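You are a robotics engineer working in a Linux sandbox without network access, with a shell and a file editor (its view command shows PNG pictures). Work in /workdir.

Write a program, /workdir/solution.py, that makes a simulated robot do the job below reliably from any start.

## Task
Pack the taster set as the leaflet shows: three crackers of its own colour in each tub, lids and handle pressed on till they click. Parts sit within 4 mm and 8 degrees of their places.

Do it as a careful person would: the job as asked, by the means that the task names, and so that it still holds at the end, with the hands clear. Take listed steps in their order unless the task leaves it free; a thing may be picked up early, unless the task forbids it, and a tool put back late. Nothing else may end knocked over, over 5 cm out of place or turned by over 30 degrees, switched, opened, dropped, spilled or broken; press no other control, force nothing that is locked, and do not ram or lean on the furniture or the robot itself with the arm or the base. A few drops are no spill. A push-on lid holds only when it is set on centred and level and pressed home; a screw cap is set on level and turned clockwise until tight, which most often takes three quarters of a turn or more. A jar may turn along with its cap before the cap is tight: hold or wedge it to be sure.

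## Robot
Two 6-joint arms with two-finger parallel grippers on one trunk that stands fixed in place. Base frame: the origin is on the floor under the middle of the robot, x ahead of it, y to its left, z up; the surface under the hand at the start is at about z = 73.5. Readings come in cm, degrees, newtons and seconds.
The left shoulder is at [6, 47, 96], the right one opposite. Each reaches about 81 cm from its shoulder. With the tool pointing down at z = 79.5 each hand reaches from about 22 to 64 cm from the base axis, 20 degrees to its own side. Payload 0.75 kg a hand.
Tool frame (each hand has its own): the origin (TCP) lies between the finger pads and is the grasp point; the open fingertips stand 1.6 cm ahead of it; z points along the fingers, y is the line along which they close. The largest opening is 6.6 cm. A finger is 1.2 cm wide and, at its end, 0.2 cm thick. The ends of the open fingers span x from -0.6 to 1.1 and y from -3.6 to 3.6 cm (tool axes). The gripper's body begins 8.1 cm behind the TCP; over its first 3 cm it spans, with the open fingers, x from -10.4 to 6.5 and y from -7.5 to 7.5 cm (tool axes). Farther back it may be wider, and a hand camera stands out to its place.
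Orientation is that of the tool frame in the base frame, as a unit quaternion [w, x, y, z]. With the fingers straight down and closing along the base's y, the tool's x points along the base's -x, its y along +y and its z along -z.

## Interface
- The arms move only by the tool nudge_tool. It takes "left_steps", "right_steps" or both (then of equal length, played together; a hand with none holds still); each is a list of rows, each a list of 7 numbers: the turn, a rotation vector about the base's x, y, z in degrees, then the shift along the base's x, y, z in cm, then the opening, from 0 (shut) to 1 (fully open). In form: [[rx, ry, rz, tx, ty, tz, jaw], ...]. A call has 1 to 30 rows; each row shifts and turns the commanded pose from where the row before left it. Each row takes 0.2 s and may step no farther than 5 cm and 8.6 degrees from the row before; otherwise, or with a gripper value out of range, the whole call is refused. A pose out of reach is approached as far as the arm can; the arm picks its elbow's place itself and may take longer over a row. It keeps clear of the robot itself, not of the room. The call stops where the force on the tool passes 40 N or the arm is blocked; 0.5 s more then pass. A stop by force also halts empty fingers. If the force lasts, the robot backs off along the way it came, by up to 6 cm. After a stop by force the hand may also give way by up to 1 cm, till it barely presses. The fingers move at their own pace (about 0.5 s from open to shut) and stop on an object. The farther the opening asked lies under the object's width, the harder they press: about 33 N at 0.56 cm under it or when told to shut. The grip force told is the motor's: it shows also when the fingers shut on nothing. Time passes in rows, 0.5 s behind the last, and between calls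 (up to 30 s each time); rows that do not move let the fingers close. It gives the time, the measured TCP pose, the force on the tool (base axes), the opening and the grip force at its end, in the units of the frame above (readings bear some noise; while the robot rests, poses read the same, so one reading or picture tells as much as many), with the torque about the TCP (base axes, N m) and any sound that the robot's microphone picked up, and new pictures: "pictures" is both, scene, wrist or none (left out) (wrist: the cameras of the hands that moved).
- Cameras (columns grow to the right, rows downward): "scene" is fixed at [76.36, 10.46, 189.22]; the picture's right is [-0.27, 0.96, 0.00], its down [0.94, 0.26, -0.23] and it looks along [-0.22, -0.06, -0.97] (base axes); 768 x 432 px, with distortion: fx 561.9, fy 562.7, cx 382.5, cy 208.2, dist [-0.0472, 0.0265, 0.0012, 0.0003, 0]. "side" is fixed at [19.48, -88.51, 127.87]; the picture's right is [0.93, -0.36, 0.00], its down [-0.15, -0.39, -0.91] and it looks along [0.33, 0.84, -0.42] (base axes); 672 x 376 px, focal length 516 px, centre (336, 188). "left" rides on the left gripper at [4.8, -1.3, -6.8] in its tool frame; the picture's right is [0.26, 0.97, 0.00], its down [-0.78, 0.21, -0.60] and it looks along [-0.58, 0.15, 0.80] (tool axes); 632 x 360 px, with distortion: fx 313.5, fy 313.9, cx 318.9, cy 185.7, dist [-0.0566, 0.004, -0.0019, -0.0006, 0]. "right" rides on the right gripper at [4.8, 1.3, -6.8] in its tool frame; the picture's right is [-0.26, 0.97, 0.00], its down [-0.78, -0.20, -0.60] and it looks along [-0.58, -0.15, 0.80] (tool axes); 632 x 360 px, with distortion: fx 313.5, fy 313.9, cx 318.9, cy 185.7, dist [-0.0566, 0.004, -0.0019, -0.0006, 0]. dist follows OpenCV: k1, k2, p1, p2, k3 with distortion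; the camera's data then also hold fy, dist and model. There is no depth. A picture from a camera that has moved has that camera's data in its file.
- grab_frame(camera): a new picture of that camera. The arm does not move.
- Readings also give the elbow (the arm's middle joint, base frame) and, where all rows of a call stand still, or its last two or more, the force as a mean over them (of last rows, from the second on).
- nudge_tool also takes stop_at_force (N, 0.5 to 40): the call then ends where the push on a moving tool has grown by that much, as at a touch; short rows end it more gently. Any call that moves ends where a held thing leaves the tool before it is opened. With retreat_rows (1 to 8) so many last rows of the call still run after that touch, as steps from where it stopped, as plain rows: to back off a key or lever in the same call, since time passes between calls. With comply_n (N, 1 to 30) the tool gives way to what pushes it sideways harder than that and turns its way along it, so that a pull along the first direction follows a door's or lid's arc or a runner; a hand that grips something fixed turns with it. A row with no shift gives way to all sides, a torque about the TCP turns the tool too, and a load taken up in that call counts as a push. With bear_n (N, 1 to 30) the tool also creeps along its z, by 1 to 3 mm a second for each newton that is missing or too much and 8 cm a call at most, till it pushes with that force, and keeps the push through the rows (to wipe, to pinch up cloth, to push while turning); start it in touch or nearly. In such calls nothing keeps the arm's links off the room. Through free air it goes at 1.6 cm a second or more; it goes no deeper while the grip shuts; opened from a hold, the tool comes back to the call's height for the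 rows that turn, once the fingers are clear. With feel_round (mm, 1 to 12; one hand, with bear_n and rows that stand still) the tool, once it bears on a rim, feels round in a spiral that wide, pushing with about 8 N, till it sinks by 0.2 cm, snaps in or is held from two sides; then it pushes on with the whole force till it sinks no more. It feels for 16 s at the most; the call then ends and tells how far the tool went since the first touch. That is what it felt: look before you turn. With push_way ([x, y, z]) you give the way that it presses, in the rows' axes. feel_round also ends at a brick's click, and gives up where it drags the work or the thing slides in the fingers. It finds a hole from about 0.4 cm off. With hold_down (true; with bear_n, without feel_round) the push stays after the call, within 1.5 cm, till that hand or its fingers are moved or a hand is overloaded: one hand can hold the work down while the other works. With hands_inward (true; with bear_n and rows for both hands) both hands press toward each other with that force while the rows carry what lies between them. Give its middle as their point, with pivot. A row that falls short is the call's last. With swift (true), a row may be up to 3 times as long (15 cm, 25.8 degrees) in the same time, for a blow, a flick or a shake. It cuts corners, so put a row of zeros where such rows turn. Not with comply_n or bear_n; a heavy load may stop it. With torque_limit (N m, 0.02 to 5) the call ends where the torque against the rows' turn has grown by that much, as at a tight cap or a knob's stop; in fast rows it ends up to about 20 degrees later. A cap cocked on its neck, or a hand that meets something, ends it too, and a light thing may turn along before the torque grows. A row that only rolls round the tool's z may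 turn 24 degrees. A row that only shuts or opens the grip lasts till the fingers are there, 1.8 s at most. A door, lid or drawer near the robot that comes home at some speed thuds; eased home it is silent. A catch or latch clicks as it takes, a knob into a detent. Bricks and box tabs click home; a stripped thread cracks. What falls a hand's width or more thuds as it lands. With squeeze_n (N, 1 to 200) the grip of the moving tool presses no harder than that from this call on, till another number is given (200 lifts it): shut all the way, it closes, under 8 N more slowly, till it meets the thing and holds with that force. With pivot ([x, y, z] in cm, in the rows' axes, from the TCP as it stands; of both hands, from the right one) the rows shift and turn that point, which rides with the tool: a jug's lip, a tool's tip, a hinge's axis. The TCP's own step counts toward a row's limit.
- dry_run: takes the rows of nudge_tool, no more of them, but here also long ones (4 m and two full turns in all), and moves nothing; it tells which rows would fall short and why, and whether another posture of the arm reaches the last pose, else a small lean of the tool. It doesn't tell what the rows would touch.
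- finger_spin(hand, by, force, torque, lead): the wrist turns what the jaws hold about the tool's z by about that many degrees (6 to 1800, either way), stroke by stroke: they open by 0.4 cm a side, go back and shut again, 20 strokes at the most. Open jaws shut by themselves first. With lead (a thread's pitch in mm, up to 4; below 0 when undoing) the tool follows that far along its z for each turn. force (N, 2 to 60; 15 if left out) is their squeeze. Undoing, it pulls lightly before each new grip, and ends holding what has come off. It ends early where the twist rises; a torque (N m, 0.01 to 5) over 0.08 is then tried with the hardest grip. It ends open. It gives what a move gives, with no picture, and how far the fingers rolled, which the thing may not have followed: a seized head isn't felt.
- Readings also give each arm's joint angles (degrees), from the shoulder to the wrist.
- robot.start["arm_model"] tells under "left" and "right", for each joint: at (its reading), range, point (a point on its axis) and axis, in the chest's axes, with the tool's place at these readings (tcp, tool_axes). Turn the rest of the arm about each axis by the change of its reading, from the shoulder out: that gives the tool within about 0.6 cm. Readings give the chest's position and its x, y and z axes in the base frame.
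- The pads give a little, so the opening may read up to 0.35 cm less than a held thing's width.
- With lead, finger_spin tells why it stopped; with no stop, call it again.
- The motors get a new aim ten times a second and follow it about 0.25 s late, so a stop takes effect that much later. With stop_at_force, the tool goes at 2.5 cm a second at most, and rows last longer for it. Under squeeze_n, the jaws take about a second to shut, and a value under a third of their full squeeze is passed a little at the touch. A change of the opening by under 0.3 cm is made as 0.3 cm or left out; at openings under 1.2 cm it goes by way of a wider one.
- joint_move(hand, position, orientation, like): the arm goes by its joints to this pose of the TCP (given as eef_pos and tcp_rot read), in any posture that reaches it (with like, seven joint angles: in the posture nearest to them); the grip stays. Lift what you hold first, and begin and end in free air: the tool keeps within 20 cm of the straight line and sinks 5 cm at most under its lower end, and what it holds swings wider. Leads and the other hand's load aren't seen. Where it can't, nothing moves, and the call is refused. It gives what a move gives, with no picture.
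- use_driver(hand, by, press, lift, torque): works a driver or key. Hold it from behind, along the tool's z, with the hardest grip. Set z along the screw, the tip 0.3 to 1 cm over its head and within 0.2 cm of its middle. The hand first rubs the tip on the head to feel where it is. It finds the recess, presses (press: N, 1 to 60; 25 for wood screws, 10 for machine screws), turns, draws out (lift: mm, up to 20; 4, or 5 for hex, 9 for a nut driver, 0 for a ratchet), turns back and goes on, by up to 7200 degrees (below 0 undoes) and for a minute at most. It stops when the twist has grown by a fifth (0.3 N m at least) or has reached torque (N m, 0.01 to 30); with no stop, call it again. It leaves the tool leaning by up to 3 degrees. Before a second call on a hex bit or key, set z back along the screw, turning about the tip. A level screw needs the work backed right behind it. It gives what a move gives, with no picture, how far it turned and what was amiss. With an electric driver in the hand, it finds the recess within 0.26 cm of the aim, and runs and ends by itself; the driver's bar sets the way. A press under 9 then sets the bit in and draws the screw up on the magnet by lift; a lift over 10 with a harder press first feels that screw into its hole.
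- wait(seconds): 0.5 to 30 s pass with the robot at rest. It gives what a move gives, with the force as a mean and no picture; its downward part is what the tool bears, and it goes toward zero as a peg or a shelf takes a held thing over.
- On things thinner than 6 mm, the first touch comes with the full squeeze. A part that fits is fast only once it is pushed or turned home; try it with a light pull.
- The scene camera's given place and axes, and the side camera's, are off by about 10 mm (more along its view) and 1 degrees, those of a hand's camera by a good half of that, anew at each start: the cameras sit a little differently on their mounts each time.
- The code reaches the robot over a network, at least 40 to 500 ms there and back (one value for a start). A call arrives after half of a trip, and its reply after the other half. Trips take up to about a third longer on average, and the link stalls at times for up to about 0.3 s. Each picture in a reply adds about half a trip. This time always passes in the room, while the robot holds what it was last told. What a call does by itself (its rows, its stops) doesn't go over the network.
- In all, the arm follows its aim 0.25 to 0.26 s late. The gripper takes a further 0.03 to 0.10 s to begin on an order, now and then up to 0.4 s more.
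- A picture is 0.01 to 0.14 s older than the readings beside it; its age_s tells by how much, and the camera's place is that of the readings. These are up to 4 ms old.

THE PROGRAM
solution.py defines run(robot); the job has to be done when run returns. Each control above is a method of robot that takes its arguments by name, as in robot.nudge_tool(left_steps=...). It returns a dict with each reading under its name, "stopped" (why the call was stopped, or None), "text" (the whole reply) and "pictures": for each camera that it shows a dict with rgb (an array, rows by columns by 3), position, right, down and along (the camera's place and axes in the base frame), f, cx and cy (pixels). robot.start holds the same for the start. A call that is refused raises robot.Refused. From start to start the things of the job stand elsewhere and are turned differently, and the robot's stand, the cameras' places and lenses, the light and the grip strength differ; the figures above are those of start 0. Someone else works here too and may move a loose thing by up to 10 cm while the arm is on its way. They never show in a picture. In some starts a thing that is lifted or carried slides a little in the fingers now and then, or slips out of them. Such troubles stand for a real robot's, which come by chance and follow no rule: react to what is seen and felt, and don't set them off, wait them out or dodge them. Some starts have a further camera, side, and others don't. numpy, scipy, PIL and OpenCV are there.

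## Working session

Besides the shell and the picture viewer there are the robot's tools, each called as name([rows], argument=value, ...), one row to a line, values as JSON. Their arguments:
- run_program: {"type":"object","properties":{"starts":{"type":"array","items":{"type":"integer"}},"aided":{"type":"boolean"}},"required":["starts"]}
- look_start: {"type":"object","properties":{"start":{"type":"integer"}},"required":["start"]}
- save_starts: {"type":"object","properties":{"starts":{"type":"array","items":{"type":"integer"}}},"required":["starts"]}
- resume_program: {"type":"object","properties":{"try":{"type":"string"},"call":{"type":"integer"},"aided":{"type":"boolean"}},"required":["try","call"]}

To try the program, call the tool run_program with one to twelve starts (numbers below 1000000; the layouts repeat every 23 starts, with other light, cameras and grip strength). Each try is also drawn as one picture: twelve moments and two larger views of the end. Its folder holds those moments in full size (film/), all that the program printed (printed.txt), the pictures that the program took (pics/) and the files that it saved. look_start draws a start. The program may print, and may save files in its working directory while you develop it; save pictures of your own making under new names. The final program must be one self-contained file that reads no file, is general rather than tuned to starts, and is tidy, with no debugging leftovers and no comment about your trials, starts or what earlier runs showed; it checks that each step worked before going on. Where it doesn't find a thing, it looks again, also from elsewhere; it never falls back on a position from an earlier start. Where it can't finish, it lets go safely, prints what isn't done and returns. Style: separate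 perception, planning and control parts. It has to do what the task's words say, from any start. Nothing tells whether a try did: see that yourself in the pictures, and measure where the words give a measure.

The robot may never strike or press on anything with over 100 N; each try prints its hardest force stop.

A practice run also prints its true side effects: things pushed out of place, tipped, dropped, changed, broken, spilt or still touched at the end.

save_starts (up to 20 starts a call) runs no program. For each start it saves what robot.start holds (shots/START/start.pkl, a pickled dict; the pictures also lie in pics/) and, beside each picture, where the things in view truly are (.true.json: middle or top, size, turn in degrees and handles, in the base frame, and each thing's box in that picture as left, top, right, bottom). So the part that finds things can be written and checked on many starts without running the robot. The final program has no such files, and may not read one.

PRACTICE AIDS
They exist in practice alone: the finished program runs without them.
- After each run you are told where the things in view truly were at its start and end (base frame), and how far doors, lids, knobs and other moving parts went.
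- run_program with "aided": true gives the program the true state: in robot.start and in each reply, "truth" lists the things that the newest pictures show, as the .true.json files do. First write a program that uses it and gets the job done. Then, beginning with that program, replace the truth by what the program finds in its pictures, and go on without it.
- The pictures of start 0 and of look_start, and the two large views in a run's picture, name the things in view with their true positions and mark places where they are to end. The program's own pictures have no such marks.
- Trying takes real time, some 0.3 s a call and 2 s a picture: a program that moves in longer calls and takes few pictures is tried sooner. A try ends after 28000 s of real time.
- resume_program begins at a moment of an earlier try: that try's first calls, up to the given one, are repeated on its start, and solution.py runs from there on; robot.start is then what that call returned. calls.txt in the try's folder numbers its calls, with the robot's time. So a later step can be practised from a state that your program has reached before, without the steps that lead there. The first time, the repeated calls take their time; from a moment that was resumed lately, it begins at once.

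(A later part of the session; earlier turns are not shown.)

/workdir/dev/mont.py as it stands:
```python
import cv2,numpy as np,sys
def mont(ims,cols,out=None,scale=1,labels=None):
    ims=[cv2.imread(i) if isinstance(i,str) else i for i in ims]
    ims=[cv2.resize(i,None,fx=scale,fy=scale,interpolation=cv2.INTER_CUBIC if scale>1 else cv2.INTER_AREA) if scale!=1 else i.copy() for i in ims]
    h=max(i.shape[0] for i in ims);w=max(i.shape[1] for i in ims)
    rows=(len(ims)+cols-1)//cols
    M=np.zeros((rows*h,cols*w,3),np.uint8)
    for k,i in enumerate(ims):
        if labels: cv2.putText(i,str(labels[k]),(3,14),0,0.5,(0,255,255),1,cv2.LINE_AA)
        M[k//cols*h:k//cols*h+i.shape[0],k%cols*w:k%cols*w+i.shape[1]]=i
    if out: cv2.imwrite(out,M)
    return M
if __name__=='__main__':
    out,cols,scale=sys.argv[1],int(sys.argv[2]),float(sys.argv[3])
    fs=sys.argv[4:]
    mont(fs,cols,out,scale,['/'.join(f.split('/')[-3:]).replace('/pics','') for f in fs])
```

```bash
cd /workdir; cat src/20_perception.py
```

```text
# ======================================================================================
# Perception: pictures, edge fits, calibration and finding the parts
# ======================================================================================

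HUES = {"green": (90, 150), "orange": (13, 30), "red": (-9, 12), "pink": (-50, -10)}
TINTS = {"green": (-0.6, 0.75, -0.15), "orange": (0.75, -0.05, -0.7), "red": (0.8, -0.5, -0.3),
         "pink": (0.65, -0.75, 0.1), "dark": (-0.58, -0.58, -0.58), "clear": (0.55, 0.3, 0.75)}


def sample(image, pixels):
    """Bilinear samples of an image at an array of (column, row) pairs."""
    pixels = np.asarray(pixels, np.float32)
    grid = pixels.reshape(-1, pixels.shape[-2], 2)
    out = cv2.remap(image, grid[..., 0], grid[..., 1], cv2.INTER_LINEAR, borderMode=cv2.BORDER_REPLICATE)
    return out.reshape(pixels.shape[:-1] + image.shape[2:])


def told_camera(picture):
    """The camera's pose as the robot tells it."""
    u, _, vt = np.linalg.svd(np.array([picture["right"], picture["down"], picture["along"]], float).T)
    return pose(picture["position"], u @ vt)


class View:
    """A picture with its lens, the camera's pose and a map of what the robot itself hides."""

    def __init__(self, picture, frame):
        self.rgb = np.asarray(picture["rgb"], np.float32)
        self.height, self.width = self.rgb.shape[:2]
        self.focal = np.array([picture["f"], picture.get("fy", picture["f"])])
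        self.centre = np.array([picture["cx"], picture["cy"]])
        self.lens = np.array(picture.get("dist", np.zeros(5)), float)
        self.frame = frame
        self.hue, self.saturation, self.value = cv2.split(
            cv2.cvtColor(cv2.GaussianBlur(self.rgb, (0, 0), 0.8) / 255, cv2.COLOR_RGB2HSV))
        self.hue[self.hue > 240] -= 360
        self.hidden = np.zeros(self.value.shape, np.uint8)

    @property
    def eye(self):
        return self.frame[:3, 3]

    def pixels(self, local):
        """Where points given in the camera's own axes show in the picture."""
        depth = np.maximum(local[..., 2], 1e-2)
        x, y = local[..., 0] / depth, local[..., 1] / depth
        k1, k2, p1, p2, k3 = self.lens
        r2 = np.minimum(x * x + y * y, 3.0)
        gain = 1 + r2 * (k1 + r2 * (k2 + r2 * k3))
        return np.stack([x * gain + 2 * p1 * x * y + p2 * (r2 + 2 * x * x),
                         y * gain + p1 * (r2 + 2 * y * y) + 2 * p2 * x * y], -1) * self.focal + self.centre

    def project(self, points):
        return self.pixels((np.asarray(points) - self.eye) @ self.frame[:3, :3])

    def within(self, pixels, margin=0):
        return np.all((pixels > margin) & (pixels < [self.width - 1 - margin, self.height - 1 - margin]), -1)

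    def clear(self, pixels):
        return self.within(pixels) & (sample(self.hidden, pixels) == 0)

    def coloured(self, colour, least=0.36):
        low, high = HUES[colour]
        return ((self.hue > low) & (self.hue < high) & (self.saturation > least)
                & (self.value > 0.16)).astype(np.float32)

    def hide_robot(self):
        self.hidden[(self.value < 0.27) & (self.saturation * self.value < 0.08)] = 1


class WristView(View):
    """A hand camera's picture; its pose follows the arm's calibration."""

    def __init__(self, reply, model):
        super().__init__(reply["pictures"][model.side], None)
        self.model = model
        self.q = read_joints(reply, model.side)
        self.opening = reply[model.side + "_gripper_width"]
        self.refresh()
        self.hide_robot()
        for side in (-1, 1):
            tip = np.array([TIP_FRONT, self.opening / 2, TIP_Z])
            outer, back = tip + [0, TIP_THICKNESS, 0], tip + [TIP_BACK - TIP_FRONT, 0, 0]
            corners = np.array([outer + 6 * OUTER_EDGE, outer + 3 * OUTER_EDGE, outer, tip, back,
                                back + 3 * INNER_EDGE, back + 6.5 * INNER_EDGE]) * [1, side, 1]
            outline = self.project(apply(self.tool, corners))
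            below = [[outline[-1, 0], 2000], [outline[0, 0] + side * 600, 2000], outline[0] + [side * 600, 0]]
            cv2.fillPoly(self.hidden, [np.round(np.vstack([outline, below])).astype(np.int32)], 1)
        self.hidden = cv2.dilate(self.hidden, np.ones((5, 5), np.uint8))

    def refresh(self):
        self.tool = self.model.true_pose(self.q)
        self.frame = self.tool @ self.model.mount


# ---- Fitting a part's edges to pictures ----

class Edges:
    """Points along edges of a part, in its own frame.

    `tint` is the way the colour changes on crossing the edge toward `inside`; without it any
    change counts.  With `width` the points lie on a line of that width and tint instead.
    """

    def __init__(self, points, tangents, keep=slice(None), tint=None, inside=(0, 0, 0), width=0.0):
        self.points, self.tangents = points[keep], tangents[keep]
        self.tint, self.inside, self.width = tint, np.asarray(inside, float), width


def circle(radius, z, count, x=0.0):
    angle = (np.arange(count) + 0.5) * 2 * np.pi / count
    out = np.c_[np.cos(angle), np.sin(angle), np.zeros(count)]
    return radius * out + [x, 0, z], np.cross(UP, out)


def segment(start, end, count):
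    start, end = np.asarray(start, float), np.asarray(end, float)
    return start + np.outer((np.arange(count) + 0.5) / count, end - start), np.tile(unit(end - start), (count, 1))


def joined(pieces):
    return tuple(np.vstack(part) for part in zip(*pieces))


def faces_eye(points, tangents, eye):
    """Whether the upright wall under a counter-clockwise edge is turned toward the eye."""
    return np.sum((eye - points) * np.cross(tangents, UP), 1) > 0


def behind_wall(points, eye, x, inner, outer, low, high):
    """Whether an upright tube at (x, 0) lies between each point and the eye."""
    rays = eye - points
    along = (np.linspace(low, high, 12) - points[:, 2:]) / rays[:, 2:]
    radius = np.hypot(points[:, :1] + along * rays[:, :1] - x, points[:, 1:2] + along * rays[:, 1:2])
    ahead = along > 1e-3
    return (np.where(ahead, radius, np.inf).min(1) < outer) & (np.where(ahead, radius, -np.inf).max(1) > inner)


def find_edges(view, frame, edges, reach):
    """Looks across each edge point, `reach` pixels either way.

    Returns the points that were found, their pixels, the normals there and their weights, and the
    number of points that were open to view.
    """
    nothing = np.zeros((0, 3)), np.zeros((0, 2)), np.zeros((0, 2)), np.zeros(0), 0
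    if not len(edges.points):
        return nothing
    world = apply(frame, edges.points)
    pixels = view.project(world)
    tangent = unit(view.project(apply(frame, edges.points + 0.01 * edges.tangents)) - pixels)
    normal = tangent[:, ::-1] * [-1, 1]
    inward = view.project(apply(frame, edges.points + 0.02 * (edges.inside - edges.points))) - pixels
    normal *= np.where(np.sum(normal * inward, 1) < 0, -1, 1)[:, None]
    ends = pixels[:, None] + np.linspace(-1, 1, 5)[:, None] * normal[:, None] * min(reach, 6)
    seen = view.clear(ends).all(1)
    if not seen.any():
        return nothing
    points, pixels, tangent, normal = edges.points[seen], pixels[seen], tangent[seen], normal[seen]

    flank = 3
    if edges.width:
        flank += int(round(edges.width * view.focal[0] / np.linalg.norm(world.mean(0) - view.eye))) + 1
    offsets = np.arange(-2 * reach - flank, 2 * reach + flank + 1) / 2
    line = pixels[:, None] + offsets[:, None] * normal[:, None]
    profile = sum(sample(view.rgb, line + along * tangent[:, None]) for along in (-1, 0, 1)) / 3

    def at(shift):
        return profile[:, flank + shift:len(offsets) - flank + shift]

    if edges.width:
        middle = (at(-1) + at(0) + at(1)) / 3
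        sides = np.stack([middle - at(-flank), middle - at(flank)]) @ TINTS[edges.tint]
        strength = 2 * sides.mean(0) + 2 * sides.min(0)
    else:
        change = at(2) + at(1) - at(-1) - at(-2)
        strength = np.linalg.norm(change, axis=-1) if edges.tint is None else change @ TINTS[edges.tint]
    offsets = offsets[flank:-flank]
    peak = (strength[:, 1:-1] >= strength[:, :-2]) & (strength[:, 1:-1] >= strength[:, 2:])
    best = np.argmax(peak * strength[:, 1:-1] * np.exp(-0.4 * (offsets[1:-1] / reach) ** 2), 1)
    rows = np.arange(len(points))
    before, top, after = (strength[rows, best + k] for k in range(3))
    offset = offsets[best + 1] + 0.25 * np.clip((before - after) / np.minimum(before - 2 * top + after, -1e-6), -1, 1)
    found = peak[rows, best] & (top > 12)
    return (points[found], (pixels + offset[:, None] * normal)[found], normal[found],
            np.clip(top[found] / 50, 0, 1), len(points))


class Fit:
    """A fitted pose, what the edges alone tell of it, and how many edge points agree with it."""

    def __init__(self, frame, information, agreeing, open_to_view):
        self.frame, self.information, self.agreeing = frame, information, agreeing
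        self.share = agreeing / max(open_to_view, 1)

    def good(self, points, share):
        return self.agreeing >= points and self.share >= share


FREE = np.r_[[3.0] * 3, [0.2] * 3]
UPRIGHT = np.array([3.0, 3.0, 1e-4, 1e-5, 1e-5, 0.2])


def fit_edges(views, guess, outline, spread, reaches=(8, 5, 3, 2)):
    """Moves a part from `guess` till its edges match the views.

    `outline(eye)` lists the edges seen from a point of the part's frame; `spread` says how far
    the guess may be off in each of the six ways.
    """
    frame, prior = guess, np.diag(1 / np.square(spread))
    for reach in reaches:
        marks = [(view, *find_edges(view, frame, edges, reach))
                 for view in views for edges in outline(apply(inverse(frame), view.eye))]
        open_to_view = sum(mark[-1] for mark in marks)
        marks = [mark for mark in marks if len(mark[1])]
        if not marks:
            return Fit(frame, np.zeros((6, 6)), 0, open_to_view)
        weight = np.concatenate([mark[4] for mark in marks])

        def misses(candidate):
            return np.concatenate([np.sum((view.project(apply(candidate, points)) - pixels) * normals, 1)
                                   for view, points, pixels, normals, _, _ in marks])

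        miss = misses(frame)
        slope = np.stack([(misses(nudged(frame, step)) - miss) / 1e-4 for step in np.eye(6) * 1e-4], 1)
        off, step = difference(frame, guess), np.zeros(6)
        for scale in np.geomspace(reach, max(reach / 5, 0.5), 8):
            robust = weight / (1 + ((miss + slope @ step) / scale) ** 2)
            information = (slope.T * robust) @ slope / max(reach / 2, 1.0) ** 2
            pull = (slope.T * robust) @ miss / max(reach / 2, 1.0) ** 2
            step = -np.linalg.solve(information + prior, pull + prior @ off)
        frame = nudged(frame, step)
    return Fit(frame, information, int(np.sum(np.abs(misses(frame)) < 1.2)), open_to_view)


def finger_edges(opening):
    pieces = []
    for side in (-1, 1):
        flip = np.array([1, side, 1])
        front = np.array([TIP_FRONT, opening / 2 + 0.015, TIP_Z])
        back, outer = front + [TIP_BACK - TIP_FRONT, 0, 0], front + [0, TIP_THICKNESS, 0]
        lines = ((outer + 0.15 * OUTER_EDGE, outer + 4 * OUTER_EDGE, 30),
                 (0.85 * front + 0.15 * back, 0.15 * front + 0.85 * back, 10),
                 (back + 0.15 * INNER_EDGE, back + 5 * INNER_EDGE, 30))
        pieces.append(Edges(*joined(segment(a * flip, b * flip, n) for a, b, n in lines), tint="dark",
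                            inside=(0, side * (opening / 2 + 0.5), -0.5)))
    return pieces


def carrier_edges(eye, filled=()):
    """The carrier's edges in sight of the eye, with tubs standing in the `filled` sockets."""
    length, width, top = PLATE
    corners = [(-length, -width), (length, -width), (length, width), (-length, width)]
    pieces = []
    for k in range(4):
        points, tangents = segment(corners[k] + (top,), corners[(k + 1) % 4] + (top,), (50, 16)[k % 2])
        points[faces_eye(points, tangents, eye), 2] = 0
        patched = (k == 0) & (np.abs((points[:, 0] + 3.6) % 7.2 - 3.6) < 2.2) & (np.abs(points[:, 0]) < 10)
        pieces.append((points[~patched], tangents[~patched]))
    rim = joined(pieces)
    pieces = []
    for colour, x in SOCKET_X.items():
        pieces += [circle(RING_OUTER, RING_TOP, 32, x), segment((x - 2, -3.186, top), (x + 2, -3.186, top), 10)]
        pieces += [segment((x + end, -3.2, top), (x + end, -4.1, top), 4) for end in (-2.01, 2.01)]
        if colour not in filled:
            pieces += [circle(RING_INNER, RING_TOP, 32, x), circle(DISC_RADIUS, top, 40, x)]
    for x in (-BOSS_X, BOSS_X):
        pieces += [circle(BOSS_OUTER, BOSS_TOP, 12, x), circle(BOSS_INNER, BOSS_TOP, 10, x)]

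    def in_sight(points):
        hidden = np.zeros(len(points), bool)
        for colour, x in SOCKET_X.items():
            hidden |= behind_wall(points, eye, x, RING_INNER - 0.1, RING_OUTER + 0.1, top, RING_TOP - 0.01)
            if colour in filled:
                hidden |= behind_wall(points, eye, x, 0, TUB_RADIUS + 0.2, RING_TOP, TUB_HEIGHT + 1.2)
        for x in (-BOSS_X, BOSS_X):
            hidden |= behind_wall(points, eye, x, 0, BOSS_OUTER + 0.1, top, BOSS_TOP - 0.01)
        return ~hidden

    details = joined(pieces)
    return [Edges(*rim, in_sight(rim[0]), "pink"), Edges(*details, in_sight(details[0]))]


def lid_edges(eye, colour):
    top, foot = circle(LID_RADIUS, LID_HEIGHT, 72), circle(LID_RADIUS, 0, 72)
    near = faces_eye(*top, eye)
    return [Edges(*joined([(top[0][~near], top[1][~near]), (foot[0][near], foot[1][near])]),
                  tint=colour, inside=(0, 0, LID_HEIGHT / 2))]


def tub_edges(eye):
    return [Edges(*circle(TUB_RADIUS - 0.06, TUB_HEIGHT, 72), tint="clear", width=0.12)]


# ---- Calibration ----

def find_mount(reply, side):
    """The hand camera's pose in the tool's frame, from the outlines of the open fingers."""
    picture = reply["pictures"][side]
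    told = inverse(forward(side, read_joints(reply, side))) @ told_camera(picture)
    view = View(picture, told)
    edges = finger_edges(reply[side + "_gripper_width"])
    dark = cv2.GaussianBlur((view.value < 0.28).astype(np.float32), (0, 0), 3)
    shifts = np.array(list(itertools.product(np.arange(-1.8, 1.81, 0.2), repeat=3)))
    score = 0
    for finger in edges:
        inward = unit(np.cross(finger.tangents, finger.points - view.eye)) * 0.15
        inward *= np.sign(np.sum(inward * (finger.inside - finger.points), 1))[:, None]
        for way in (1, -1):
            score = score + way * sample(dark, view.project(finger.points + way * inward + shifts[:, None])).sum(1)
    view.frame = shifted(told, -shifts[np.argmax(score)])
    fit = fit_edges([view], np.eye(4), lambda eye: edges, np.r_[[0.6] * 3, [0.6 * DEG] * 3], (12, 8, 4, 2, 2))
    return inverse(fit.frame) @ view.frame if fit.good(70, 0.6) else None


class Calibration:
    """Learns the arms' joint offsets and flex from pictures of the carrier lying on the table."""

    OFFSET_SPREAD = np.array([1.0, 1.0, 1.0, 2.5, 2.5, 2.5]) * DEG
    FLEX_SPREAD = np.array([1e-3, 0.05, 0.12, 0.5, 0.5, 1e-3]) * DEG
    WOBBLE = np.r_[[0.03] * 3, [0.1 * DEG] * 3]

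    def __init__(self, models):
        self.models = models
        self.places = []
        self.sightings = []

    def new_place(self, carrier):
        """Later sightings are of the carrier lying near this pose."""
        self.places.append(np.r_[carrier[:2, 3], heading(carrier)])

    @property
    def carrier(self):
        return standing(*self.places[-1])

    def add(self, view, fit):
        covariance = np.linalg.inv(fit.information + np.diag(1 / FREE ** 2)) + np.diag(self.WOBBLE ** 2)
        self.sightings.append((view.model, view.q, inverse(view.frame) @ fit.frame, len(self.places) - 1,
                               np.linalg.cholesky(np.linalg.inv(covariance)).T))

    def solve(self):
        models = list(self.models.values())

        def misses(x):
            for model, values in zip(models, x[:24].reshape(2, 12)):
                model.offsets = values[:6] * self.OFFSET_SPREAD
                model.flex = ArmModel.FLEX + values[6:] * self.FLEX_SPREAD
            places = [standing(*place) for place in x[24:].reshape(-1, 3)]
            return np.concatenate([x[:24]] + [
                weights @ difference(model.true_pose(q) @ model.mount @ seen, places[place])
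                for model, q, seen, place, weights in self.sightings])

        start = np.concatenate([np.r_[model.offsets / self.OFFSET_SPREAD,
                                      (model.flex - ArmModel.FLEX) / self.FLEX_SPREAD] for model in models]
                               + self.places)
        best = least_squares(misses, start, loss="soft_l1", f_scale=2.0, x_scale="jac", max_nfev=30).x
        self.places = list(best[24:].reshape(-1, 3))
        return misses(best)[24:].reshape(-1, 6)


# ---- Searching the table ----

class TableMap:
    """A view laid flat onto a level plane, as a grid of cells."""

    def __init__(self, view, z, low, high, cell):
        self.cell = cell
        x, y = np.meshgrid(np.arange(low[0], high[0], cell), np.arange(low[1], high[1], cell), indexing="ij")
        self.points = np.stack([x, y, np.full(x.shape, z)], -1)
        self.pixels = view.project(self.points)
        self.seen = view.clear(self.pixels).astype(np.float32)

    def of(self, image):
        return sample(image, self.pixels) * self.seen

    def stencil(self, radius):
        """The x and y of a square of cells around zero."""
        steps = np.arange(-np.ceil(radius / self.cell), np.ceil(radius / self.cell) + 1) * self.cell
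        return np.meshgrid(steps, steps, indexing="ij")


def matched(layer, stencil):
    """The mean of a layer under a stencil, for every cell."""
    stencil = stencil.astype(np.float32)
    return cv2.filter2D(layer, -1, stencil / stencil.sum(), borderType=cv2.BORDER_CONSTANT)


WORK_AREA = (np.array([16.0, -62.0]), np.array([84.0, 62.0]))


def around(place, distance):
    return place[:2] - distance, place[:2] + distance


def search_carrier(view, area=WORK_AREA, headings=np.arange(0, 360, 5) * DEG):
    """The best match for the carrier in a view, and its score: 1 is a perfect match."""
    flat = TableMap(view, TABLE + 0.7, area[0] - 16, area[1] + 16, 0.4)
    pink = flat.of(view.coloured("pink", 0.28))
    pinkness = 2 * pink - flat.seen
    discs = {colour: flat.of(view.coloured(colour)) - 0.5 * pink for colour in COLOURS}
    x, y = flat.stencil(15.5)
    spot = {colour: matched(layer, np.hypot(*flat.stencil(1.6)) < 1.6) for colour, layer in discs.items()}
    inside = np.all((flat.points[..., :2] > area[0]) & (flat.points[..., :2] < area[1]), -1)
    best = (None, -1.0)
    for yaw in headings:
        along, across = x * np.cos(yaw) + y * np.sin(yaw), y * np.cos(yaw) - x * np.sin(yaw)
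        beyond = np.maximum(np.abs(along) - PLATE[0], np.abs(across) - PLATE[1])
        sockets = np.min([np.hypot(along - at, across) for at in SOCKET_X.values()], 0) < RING_INNER
        score = 0.5 * matched(pinkness, (beyond < 0) & ~sockets) - 0.25 * matched(pinkness, (beyond > 0.4) & (beyond < 2))
        for colour, at in SOCKET_X.items():
            cells = np.round(np.array([np.cos(yaw), np.sin(yaw)]) * at / flat.cell).astype(int)
            score += np.roll(spot[colour], -cells, (0, 1)) / 12
        cell = np.unravel_index(np.argmax(np.where(inside, score, -1)), score.shape)
        if score[cell] > best[1]:
            best = standing(*flat.points[cell][:2], yaw), float(score[cell])
    return best
```

```bash
cd /workdir; cat src/30_planning.py src/40_control.py dev/xbase.py dev/harness.py dev/mk.sh dev/lg.py
```

```text
# ======================================================================================
# Planning: how to hold the hand, where to look from and which way to go
# ======================================================================================

EASY_REACH = 57.5


def bearing(side, place):
    return np.arctan2(place[1] - SHOULDER[side][1], place[0] - SHOULDER[side][0])


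def tool_axes(azimuth, lean):
    """The fingers point down and lean toward `azimuth`; they close level, across that way."""
    return about_z(azimuth) @ about_y(-lean) @ TOOL_DOWN


def reachable(side, tool, reach=EASY_REACH):
    q = joints_for(side, tool)
    return (22 < wrist_reach(side, tool) < reach and -60 * DEG < q[1] < 66 * DEG and abs(q[3]) < 100 * DEG
            and 12 * DEG < q[4] < 118 * DEG and abs(q[5]) < 160 * DEG)


def viewpoint(model, target, distance, azimuth, slant, roll=0.0):
    """The tool pose that shows `target` between the fingertips, from `slant` off the upright."""
    sight = unit(model.mount[:3, :3] @ [0, -0.17, 1])
    axes = tool_axes(azimuth, slant - np.arctan2(-sight[0], sight[2]))
    axes = turn(axes @ sight * roll) @ axes
    return pose(np.asarray(target) - axes @ (sight * distance + model.mount[:3, 3]), axes)


def rest_pose(side):
    place = (28.0, 36.0 if side == "left" else -36.0, 103.0)
    return pose(place, tool_axes(bearing(side, place), 0.0))


# ======================================================================================
# Control: moving a hand, gripping and pressing
# ======================================================================================

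class Trouble(Exception):
    """A step of the job could not be done."""


class Hand:
    """One arm.  Poses given to it and read from it are true poses, not the robot's readings."""

    SAG = 0.5

    def __init__(self, robot, model):
        self.robot, self.model, self.side = robot, model, model.side
        self.jaw = 1.0
        self.reply = robot.start
        self.command = raised(self.reading, 0.8)
        self.trim = np.r_[0, 0, self.SAG, 0, 0, 0]

    @property
    def reading(self):
        return forward(self.side, read_joints(self.reply, self.side))

    @property
    def pose(self):
        return self.model.true_pose(read_joints(self.reply, self.side))

    @property
    def opening(self):
        return self.reply[self.side + "_gripper_width"]

    @property
    def force(self):
        return np.array(self.reply[self.side + "_force"])

    def _aim(self, tool):
        return nudged(forward(self.side, self.model.readings_for(tool)), self.trim)

    def _send(self, commands, speed=4.0, still=0, **options):
        """Plays straight legs through commanded poses; returns why the robot stopped, if it did."""
        rows = []
        for command in commands:
            step = difference(command, self.command)
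            count = int(max(1, np.ceil(np.linalg.norm(step[:3]) / speed), np.ceil(np.linalg.norm(step[3:]) / (8 * DEG))))
            rows += [[*(step[3:] / DEG / count), *(step[:3] / count), self.jaw]] * count
            self.command = command
        rows += [[0.0] * 6 + [self.jaw]] * still
        for first in range(0, len(rows), 30):
            if first + 30 < len(rows):
                given = {key: value for key, value in options.items() if key != "pictures"}
            else:
                given = options
            self.reply = self.robot.nudge_tool(**{self.side + "_steps": rows[first:first + 30]}, **given)
            if self.reply["stopped"] or "out of reach" in self.reply["text"]:
                self.command = self.reading
                return self.reply["stopped"] or "out of reach"
        return None

    def jump(self, tool):
        """Goes to a pose in free air by the joints, which also makes the commanded pose known."""
        command = self._aim(tool)
        x, y, z, w = Rotation.from_matrix(command[:3, :3]).as_quat()
        self.reply = self.robot.joint_move(hand=self.side, position=list(command[:3, 3]), orientation=[w, x, y, z])
        self.command = command

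    def move(self, *tools, **options):
        return self._send([self._aim(tool) for tool in tools], **options)

    def shift(self, step, **options):
        return self._send([shifted(self.command, np.asarray(step, float))], **options)

    def look(self, *tools, **options):
        """Moves through the poses, if any, and takes a picture with this hand's camera."""
        self.move(*tools, still=1, pictures="wrist", **options)
        if self.side not in self.reply["pictures"]:
            self._send([], still=1, pictures="wrist")
        return WristView(self.reply, self.model)

    def arrive(self, tool, tolerance=0.1, point=(0, 0, 0), tries=6, rise=3.0):
        """Comes down onto a pose, again and again, till `point` of the tool is within tolerance.

        The joints' friction leaves the hand off its command, but by much the same each time it
        arrives the same way, so each miss is taken off the next command.
        """
        wanted = apply(tool, point)
        for attempt in range(tries):
            command = self._aim(tool)
            stop = self._send([raised(command, rise * share) for share in (1, 1, 0.6, 0.25, 0)])
            if stop:
                return np.full(3, np.inf)
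            now = self.pose
            miss, twist = apply(now, point) - wanted, difference(now, tool)[3:]
            if np.hypot(*miss[:2]) < tolerance and abs(miss[2]) < 0.25 and np.linalg.norm(twist) < 0.8 * DEG:
                break
            if np.linalg.norm(twist) < 0.5 * DEG:
                twist = np.zeros(3)
            gain = 1.0 if attempt == 0 or np.linalg.norm(miss) > 0.2 else 0.6
            self.trim -= gain * np.r_[miss - np.cross(twist, wanted - tool[:3, 3]), twist]
        return miss

    def set_jaws(self, opening, **options):
        self.jaw = float(np.clip(opening / FULL_OPENING, 0, 1))
        self._send([], still=1, **options)
        return self.opening

    def grip(self, squeeze):
        self.jaw = 0.0
        self._send([], still=1, squeeze_n=squeeze)
        self._send([], still=2)
        return self.opening

def truth(name):
    t=[v for k,v in LOG.truth.items() if all(w in k for w in name.split())][0]
    return standing(*t['centre'][:2],t['yaw']*DEG,t['foot_top_z'][0])
def tell(name):
    for t in LOG.newest:
        if all(w in t['name'] for w in name.split()): print('   T',t['name'],t['centre'],'yaw',t['yaw'],'tilt',t['tilt'],t['foot_top_z'])
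def extra(h):
    t=h.reply['text']; keys=('clock','left','right','chest')
    return [l for l in t.split('\n') if not l.startswith(keys)],{k:v for k,v in h.reply.items() if not k.startswith(keys+('text','pictures','truth'))}
class Job:
    def __init__(s,robot):
        s.robot=robot; s.models={k:ArmModel(k) for k in SIDES}; s.hands={k:Hand(robot,s.models[k]) for k in SIDES}
        s.cal=Calibration(s.models)
        for k in SIDES:
            s.models[k].mount=find_mount(robot.start,k); s.hands[k].jump(rest_pose(k))
        p=robot.grab_frame(camera='scene')['pictures']['scene']; v=View(p,told_camera(p)); v.hide_robot()
        c,sc=search_carrier(v); print('carrier',c[:2,3],heading(c)/DEG,sc); s.cal.new_place(c)
    def calibrate(s,side,views=((34,0,40,0),(34,35,35,20),(34,-35,45,-20),(33,10,22,-25),(36,-10,55,25))):
        h=s.hands[side]
        for d,az,sl,roll in views:
            c=s.cal.carrier
            for more in range(0,30,3):
                T=viewpoint(h.model,c[:3,3],d,bearing(side,c[:3,3])+az*DEG,(sl+more)*DEG,roll*DEG)
                if reachable(side,T): break
            v=h.look(T); g,sc=search_carrier(v,around(c[:3,3],8),heading(c)+np.arange(-12,13,3)*DEG)
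            f=fit_edges([v],g,carrier_edges,FREE,(12,8,5,3,2,2))
            print(side,round(sc,2),f.agreeing,round(f.share,2),'diff',difference(f.frame,c)*np.r_[1,1,1,[57.3]*3])
            if f.good(120,.6): s.cal.add(v,f); r=s.cal.solve()
        print('res',r.round(1),'\n off',h.model.offsets/DEG,'flex',h.model.flex/DEG,'car',s.cal.carrier[:2,3],heading(s.cal.carrier)/DEG)
        h.move(rest_pose(side))

# ---- development harness ----
import pickle as _pk, traceback as _tb
np.set_printoptions(precision=2, suppress=True, linewidth=220)
class _Log:
    def __init__(s, robot):
        s._r = robot; s.start = robot.start; s.Refused = robot.Refused; s.log = []; s.truth = {}; s.ids = {}
        s._add('start', {}, robot.start)
    def _add(s, name, k, r):
        for t in r.get('truth') or []:
            if 'cracker' not in t['name']: s.truth[t['name']] = t
        if r.get('truth'): s.newest = r['truth']
        for c, p in (r.get('pictures') or {}).items(): p['_id'] = (len(s.log), c)
        r = dict(r)
        r['pictures'] = {c: dict(p, rgb=cv2.imencode('.png', p['rgb'], [cv2.IMWRITE_PNG_COMPRESSION, 1])[1]) for c, p in (r.get('pictures') or {}).items()}
        s.log.append((name, k, r))
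    def __getattr__(s, name):
        f = getattr(s._r, name)
        def g(**k):
            try: r = f(**k)
            except s.Refused as e:
                s.log.append((name, k, {'refused': str(e)})); raise
            s._add(name, k, r); return r
        return g
_NOTES = []
def note(tag, **k): _NOTES.append((len(LOG.log) - 1, tag, k))
_print = print
def print(*a, **k): _print('[%d]' % (len(LOG.log) - 1), *a, **k)
_vi = View.__init__
def _vinit(s, picture, frame): _vi(s, picture, frame); s.id = picture.get('_id')
View.__init__ = _vinit
_wi = WristView.__init__
def _winit(s, reply, model):
    _wi(s, reply, model); _MODELS[model.side] = model
    note('view', id=s.id, offsets=model.offsets.copy(), flex=model.flex.copy(), mount=model.mount.copy())
WristView.__init__ = _winit
_MODELS = {}
_run = run
def run(robot):
    global LOG
    LOG = _Log(robot)
    try: _run(LOG)
    except Exception: print(_tb.format_exc())
    finally:
        _pk.dump(LOG.log, open('log.pkl', 'wb'))
        _pk.dump((_NOTES, {k: (m.offsets, m.flex, m.mount) for k, m in _MODELS.items()}), open('notes.pkl', 'wb'))
#!/bin/sh
cd /workdir; cat src/[1-4]*.py dev/xbase.py dev/$1.py dev/harness.py > solution.py; python -m py_compile solution.py
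import pickle,glob,cv2,numpy as np,sys
sys.path.insert(0,'/workdir/dev')
from mont import mont
np.set_printoptions(precision=2,suppress=True,linewidth=220)
def rundir(n,s=None): return sorted(glob.glob('/workdir/runs/%03d_start%s'%(int(n),'*' if s is None else s)))[0]
class Pic(dict):
    def __getitem__(s,k):
        v=dict.__getitem__(s,k)
        return cv2.imdecode(v,1) if k=='rgb' and v.ndim<3 else v
def load(n,s=None):
    L=pickle.load(open(rundir(n,s)+'/log.pkl','rb'))
    for t,k,r in L:
        if 'pictures' in r: r['pictures']={c:Pic(p) for c,p in r['pictures'].items()}
    return L
def lib():
    g={}
    for f in sorted(glob.glob('/workdir/src/*.py')): exec(compile(open(f).read(),f,'exec'),g)
    return g
if __name__=='__main__':
    L=load(*sys.argv[1].split('_')); out,cols,scale=sys.argv[2],int(sys.argv[3]),float(sys.argv[4]); ims=[];lab=[]
    for a in sys.argv[5:]:
        r=a.split(':')[0].split('-')
        for i in range(int(r[0]),min(int(r[-1])+1,len(L))):
          for c,p in L[i][2].get('pictures',{}).items():
            if ':' in a and a.split(':')[1]!=c: continue
            ims.append(p['rgb'][...,::-1].copy()); lab.append(f'{i} {c}')
    mont(ims,cols,out,scale,lab); print(lab)
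```

```bash
cd /workdir; cat dev/gba2.py; cat dev/x4.py; python dev/lg.py 11 v/a.png 3 1 16-20 23-26
```

```text
import sys; sys.path.insert(0,'/workdir/dev')
from gba import *
import copy
def collect2():
    D=[]
    for run in('005_start15','005_start19','011_start15'):
        L=load(*run.split('_start')); car=[t for t in L[0][2]['truth'] if 'carrier' in t['name']][0]; c=standing(*car['centre'][:2],car['yaw']*DEG)
        for h in SIDES:
            m=ArmModel(h); m.mount=find_mount(L[0][2],h)
            for j,(t,k,r) in enumerate(L):
                if h in r.get('pictures',{}) and (t=='cal' or run[:3]=='011' and 3<j<15):
                    v=WristView(r,m); g,sc=search_carrier(v,around(c[:3,3],6),heading(c)+np.arange(-9,10,3)*DEG)
                    f=fit_edges([v],g,carrier_edges,FREE,(12,8,5,3,2,2))
                    if not f.good(200,.75): continue
                    eye=apply(inverse(f.frame),v.eye); M=[find_edges(v,f.frame,e,2) for e in carrier_edges(eye)]
                    P,U,N,W=[np.concatenate([a[i] for a in M]) for i in range(4)]
                    A=pts(g0,eye); idx=np.argmin(np.linalg.norm(P[:,None]-A[None],axis=2),1)
                    def res(x):
                        w=copy.copy(v); w.focal=v.focal*(1+x[21]/100)*[1,1+x[22]/100]; w.centre=v.centre+x[23:25]; w.lens=v.lens+np.r_[x[25],x[26],x[27],x[28],0]/100
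                        return ((w.project(apply(nudged(f.frame,x[:6]),pts(g0+x[6:21],eye)[idx]))-U)*N).sum(1)
                    x=np.zeros(29); r0=res(x); J=np.stack([(res(e*1e-4)-r0)/1e-4 for e in np.eye(29)],1); w=np.sqrt(W/(1+(r0/.5)**2))
                    D.append(dict(run=run,h=h,j=j,q=v.q,mount=m.mount,seen=inverse(v.frame)@f.frame,J=J*w[:,None],r=r0*w,c=c,F=r[h+'_force'],M=r[h+'_wrist_torque'],uv=U.mean(0)))
    pickle.dump(D,open('dev/gba2.pkl','wb'))
if not os.path.exists('dev/gba2.pkl'): collect2()
D=pickle.load(open('dev/gba2.pkl','rb'))
keys=sorted({(d['run'][4:],d['h']) for d in D}); runs=sorted({d['run'][4:] for d in D})
for d in D:
    wob=np.r_[[.03]*3,[.08*DEG]*3]; J=np.c_[d['J'][:,:6],d['J'],d['r']]/.7
    J=np.vstack([J,np.c_[np.diag(1/wob),np.zeros((6,30))]]); d['R']=np.linalg.qr(J,mode='r')[6:35,6:]
for name,si,sm,sl,sz in(('mount',1e-4,1,1e-4,1e-4),('intr',1,1e-4,1e-4,1e-4),('intr+mount',1,1,1e-4,1e-4),('intr+z',1,1e-4,1e-4,1),('intr+mount+lash',1,1,1,1e-4)):
    def f(x,show=False):
        g=x[:15]; mm=x[15:21]; fl=x[21:27]; pc=x[27:33].reshape(-1,3); la=x[33:39]; A=x[40:].reshape(-1,26); o=[];e=[]
        for d in D:
            a=A[keys.index((d['run'][4:],d['h']))]; m=ArmModel(d['h']); gt=gravity_torques(d['h'],d['q']); m.offsets=(a[:6]+la*np.tanh(gt/.03))*DEG; m.flex=(fl+a[6:12])*DEG
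            p=pc[runs.index(d['run'][4:])]; c=nudged(d['c'],np.r_[p[:2],x[39],0,0,p[2]*DEG]); s=1 if d['h']=='left' else -1
            cor=pose(mm[:3]*[1,s,1]+a[20:23],turn((mm[3:]*[s,1,s]+a[23:26])*DEG))
            dd=difference(c,m.true_pose(d['q'])@cor@d['mount']@d['seen']); o.append(d['R']@np.r_[dd,g,a[12:20],1]); e.append(dd)
        if show: return np.array(o),np.array(e),A,pc
        sgs=np.full(15,.1); sgs[13]=sgs[14]=1e-3
        return np.r_[np.concatenate(o),g/sgs,mm/np.r_[.2,.03,.2,.3,.2,.2]/sm,fl/[1e-3,.3,.3,1,1,1e-3],(pc/[.03,.03,.3]).ravel(),la/.3/sl,x[39]/sz,(A/np.r_[2,2,2,3,3,3,1e-3,.04,.08,.3,.3,1e-3,np.array([1,.3,3,3,1,.5,.1,.1])*si,[.03]*3,[.1+.3*(si>.1)]*3]).ravel()]
    x=irls(f,np.zeros(40+26*len(keys)),29*len(D)); o,e,A,pc=f(x,1)
    print(name,'cost',np.sum(np.log1p((f(x)/2)**2)*4).round(),'rms',o[:,:6].std(0),'mean',o[:,:6].mean(0),'rest',o[:,6:].std()); print('  ',dict(zip(names,(g0+x[:15]).round(3).tolist())),'\n   mount',x[15:21],'flex',x[21:27],'lash',x[33:39],'z',x[39]); print(A[:,:6],A[:,12:],pc.ravel(),sep='\n')
def run(robot):
    j=Job(robot); j.calibrate('left'); j.calibrate('right')
    R,L=j.hands['right'],j.hands['left']
    def orbit(h,p,vs,tag):
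        for d,az,sl in vs:
            for more in range(0,40,3):
                T=viewpoint(h.model,p,d,bearing(h.side,p)+az*DEG,(sl+more)*DEG)
                if reachable(h.side,T,59): break
            v=h.look(T); print(tag,T[:3,3],difference(h.pose,T)[:3])
    orbit(R,truth('green tub')[:3,3]+[0,0,5],[(25,0,35),(18,0,50),(16,-30,60),(17,30,30),(15,0,20),(15,-20,70)],'tub')
    R.move(raised(R.pose,12))
    orbit(R,truth('red lid')[:3,3],[(24,0,25),(20,40,35),(16,40,30),(14,50,45)],'lid')
    R.move(raised(R.pose,14))
    orbit(R,np.array([66,3,80.]),[(34,0,55),(34,-35,60),(28,-20,65),(28,15,55)],'handle')
    R.move(rest_pose('right'))
    orbit(L,np.array([66,3,80.]),[(34,0,55),(34,35,60),(28,20,65),(28,-15,55)],'handle')
    orbit(L,np.array([46.7,25.6,74.5]),[(30,0,30),(18,0,30),(14,30,35),(13,-30,50)],'cracker')
    L.move(rest_pose('left'))
['16 right', '17 right', '18 right', '19 right', '20 right', '23 right', '24 right', '25 right', '26 right']
```

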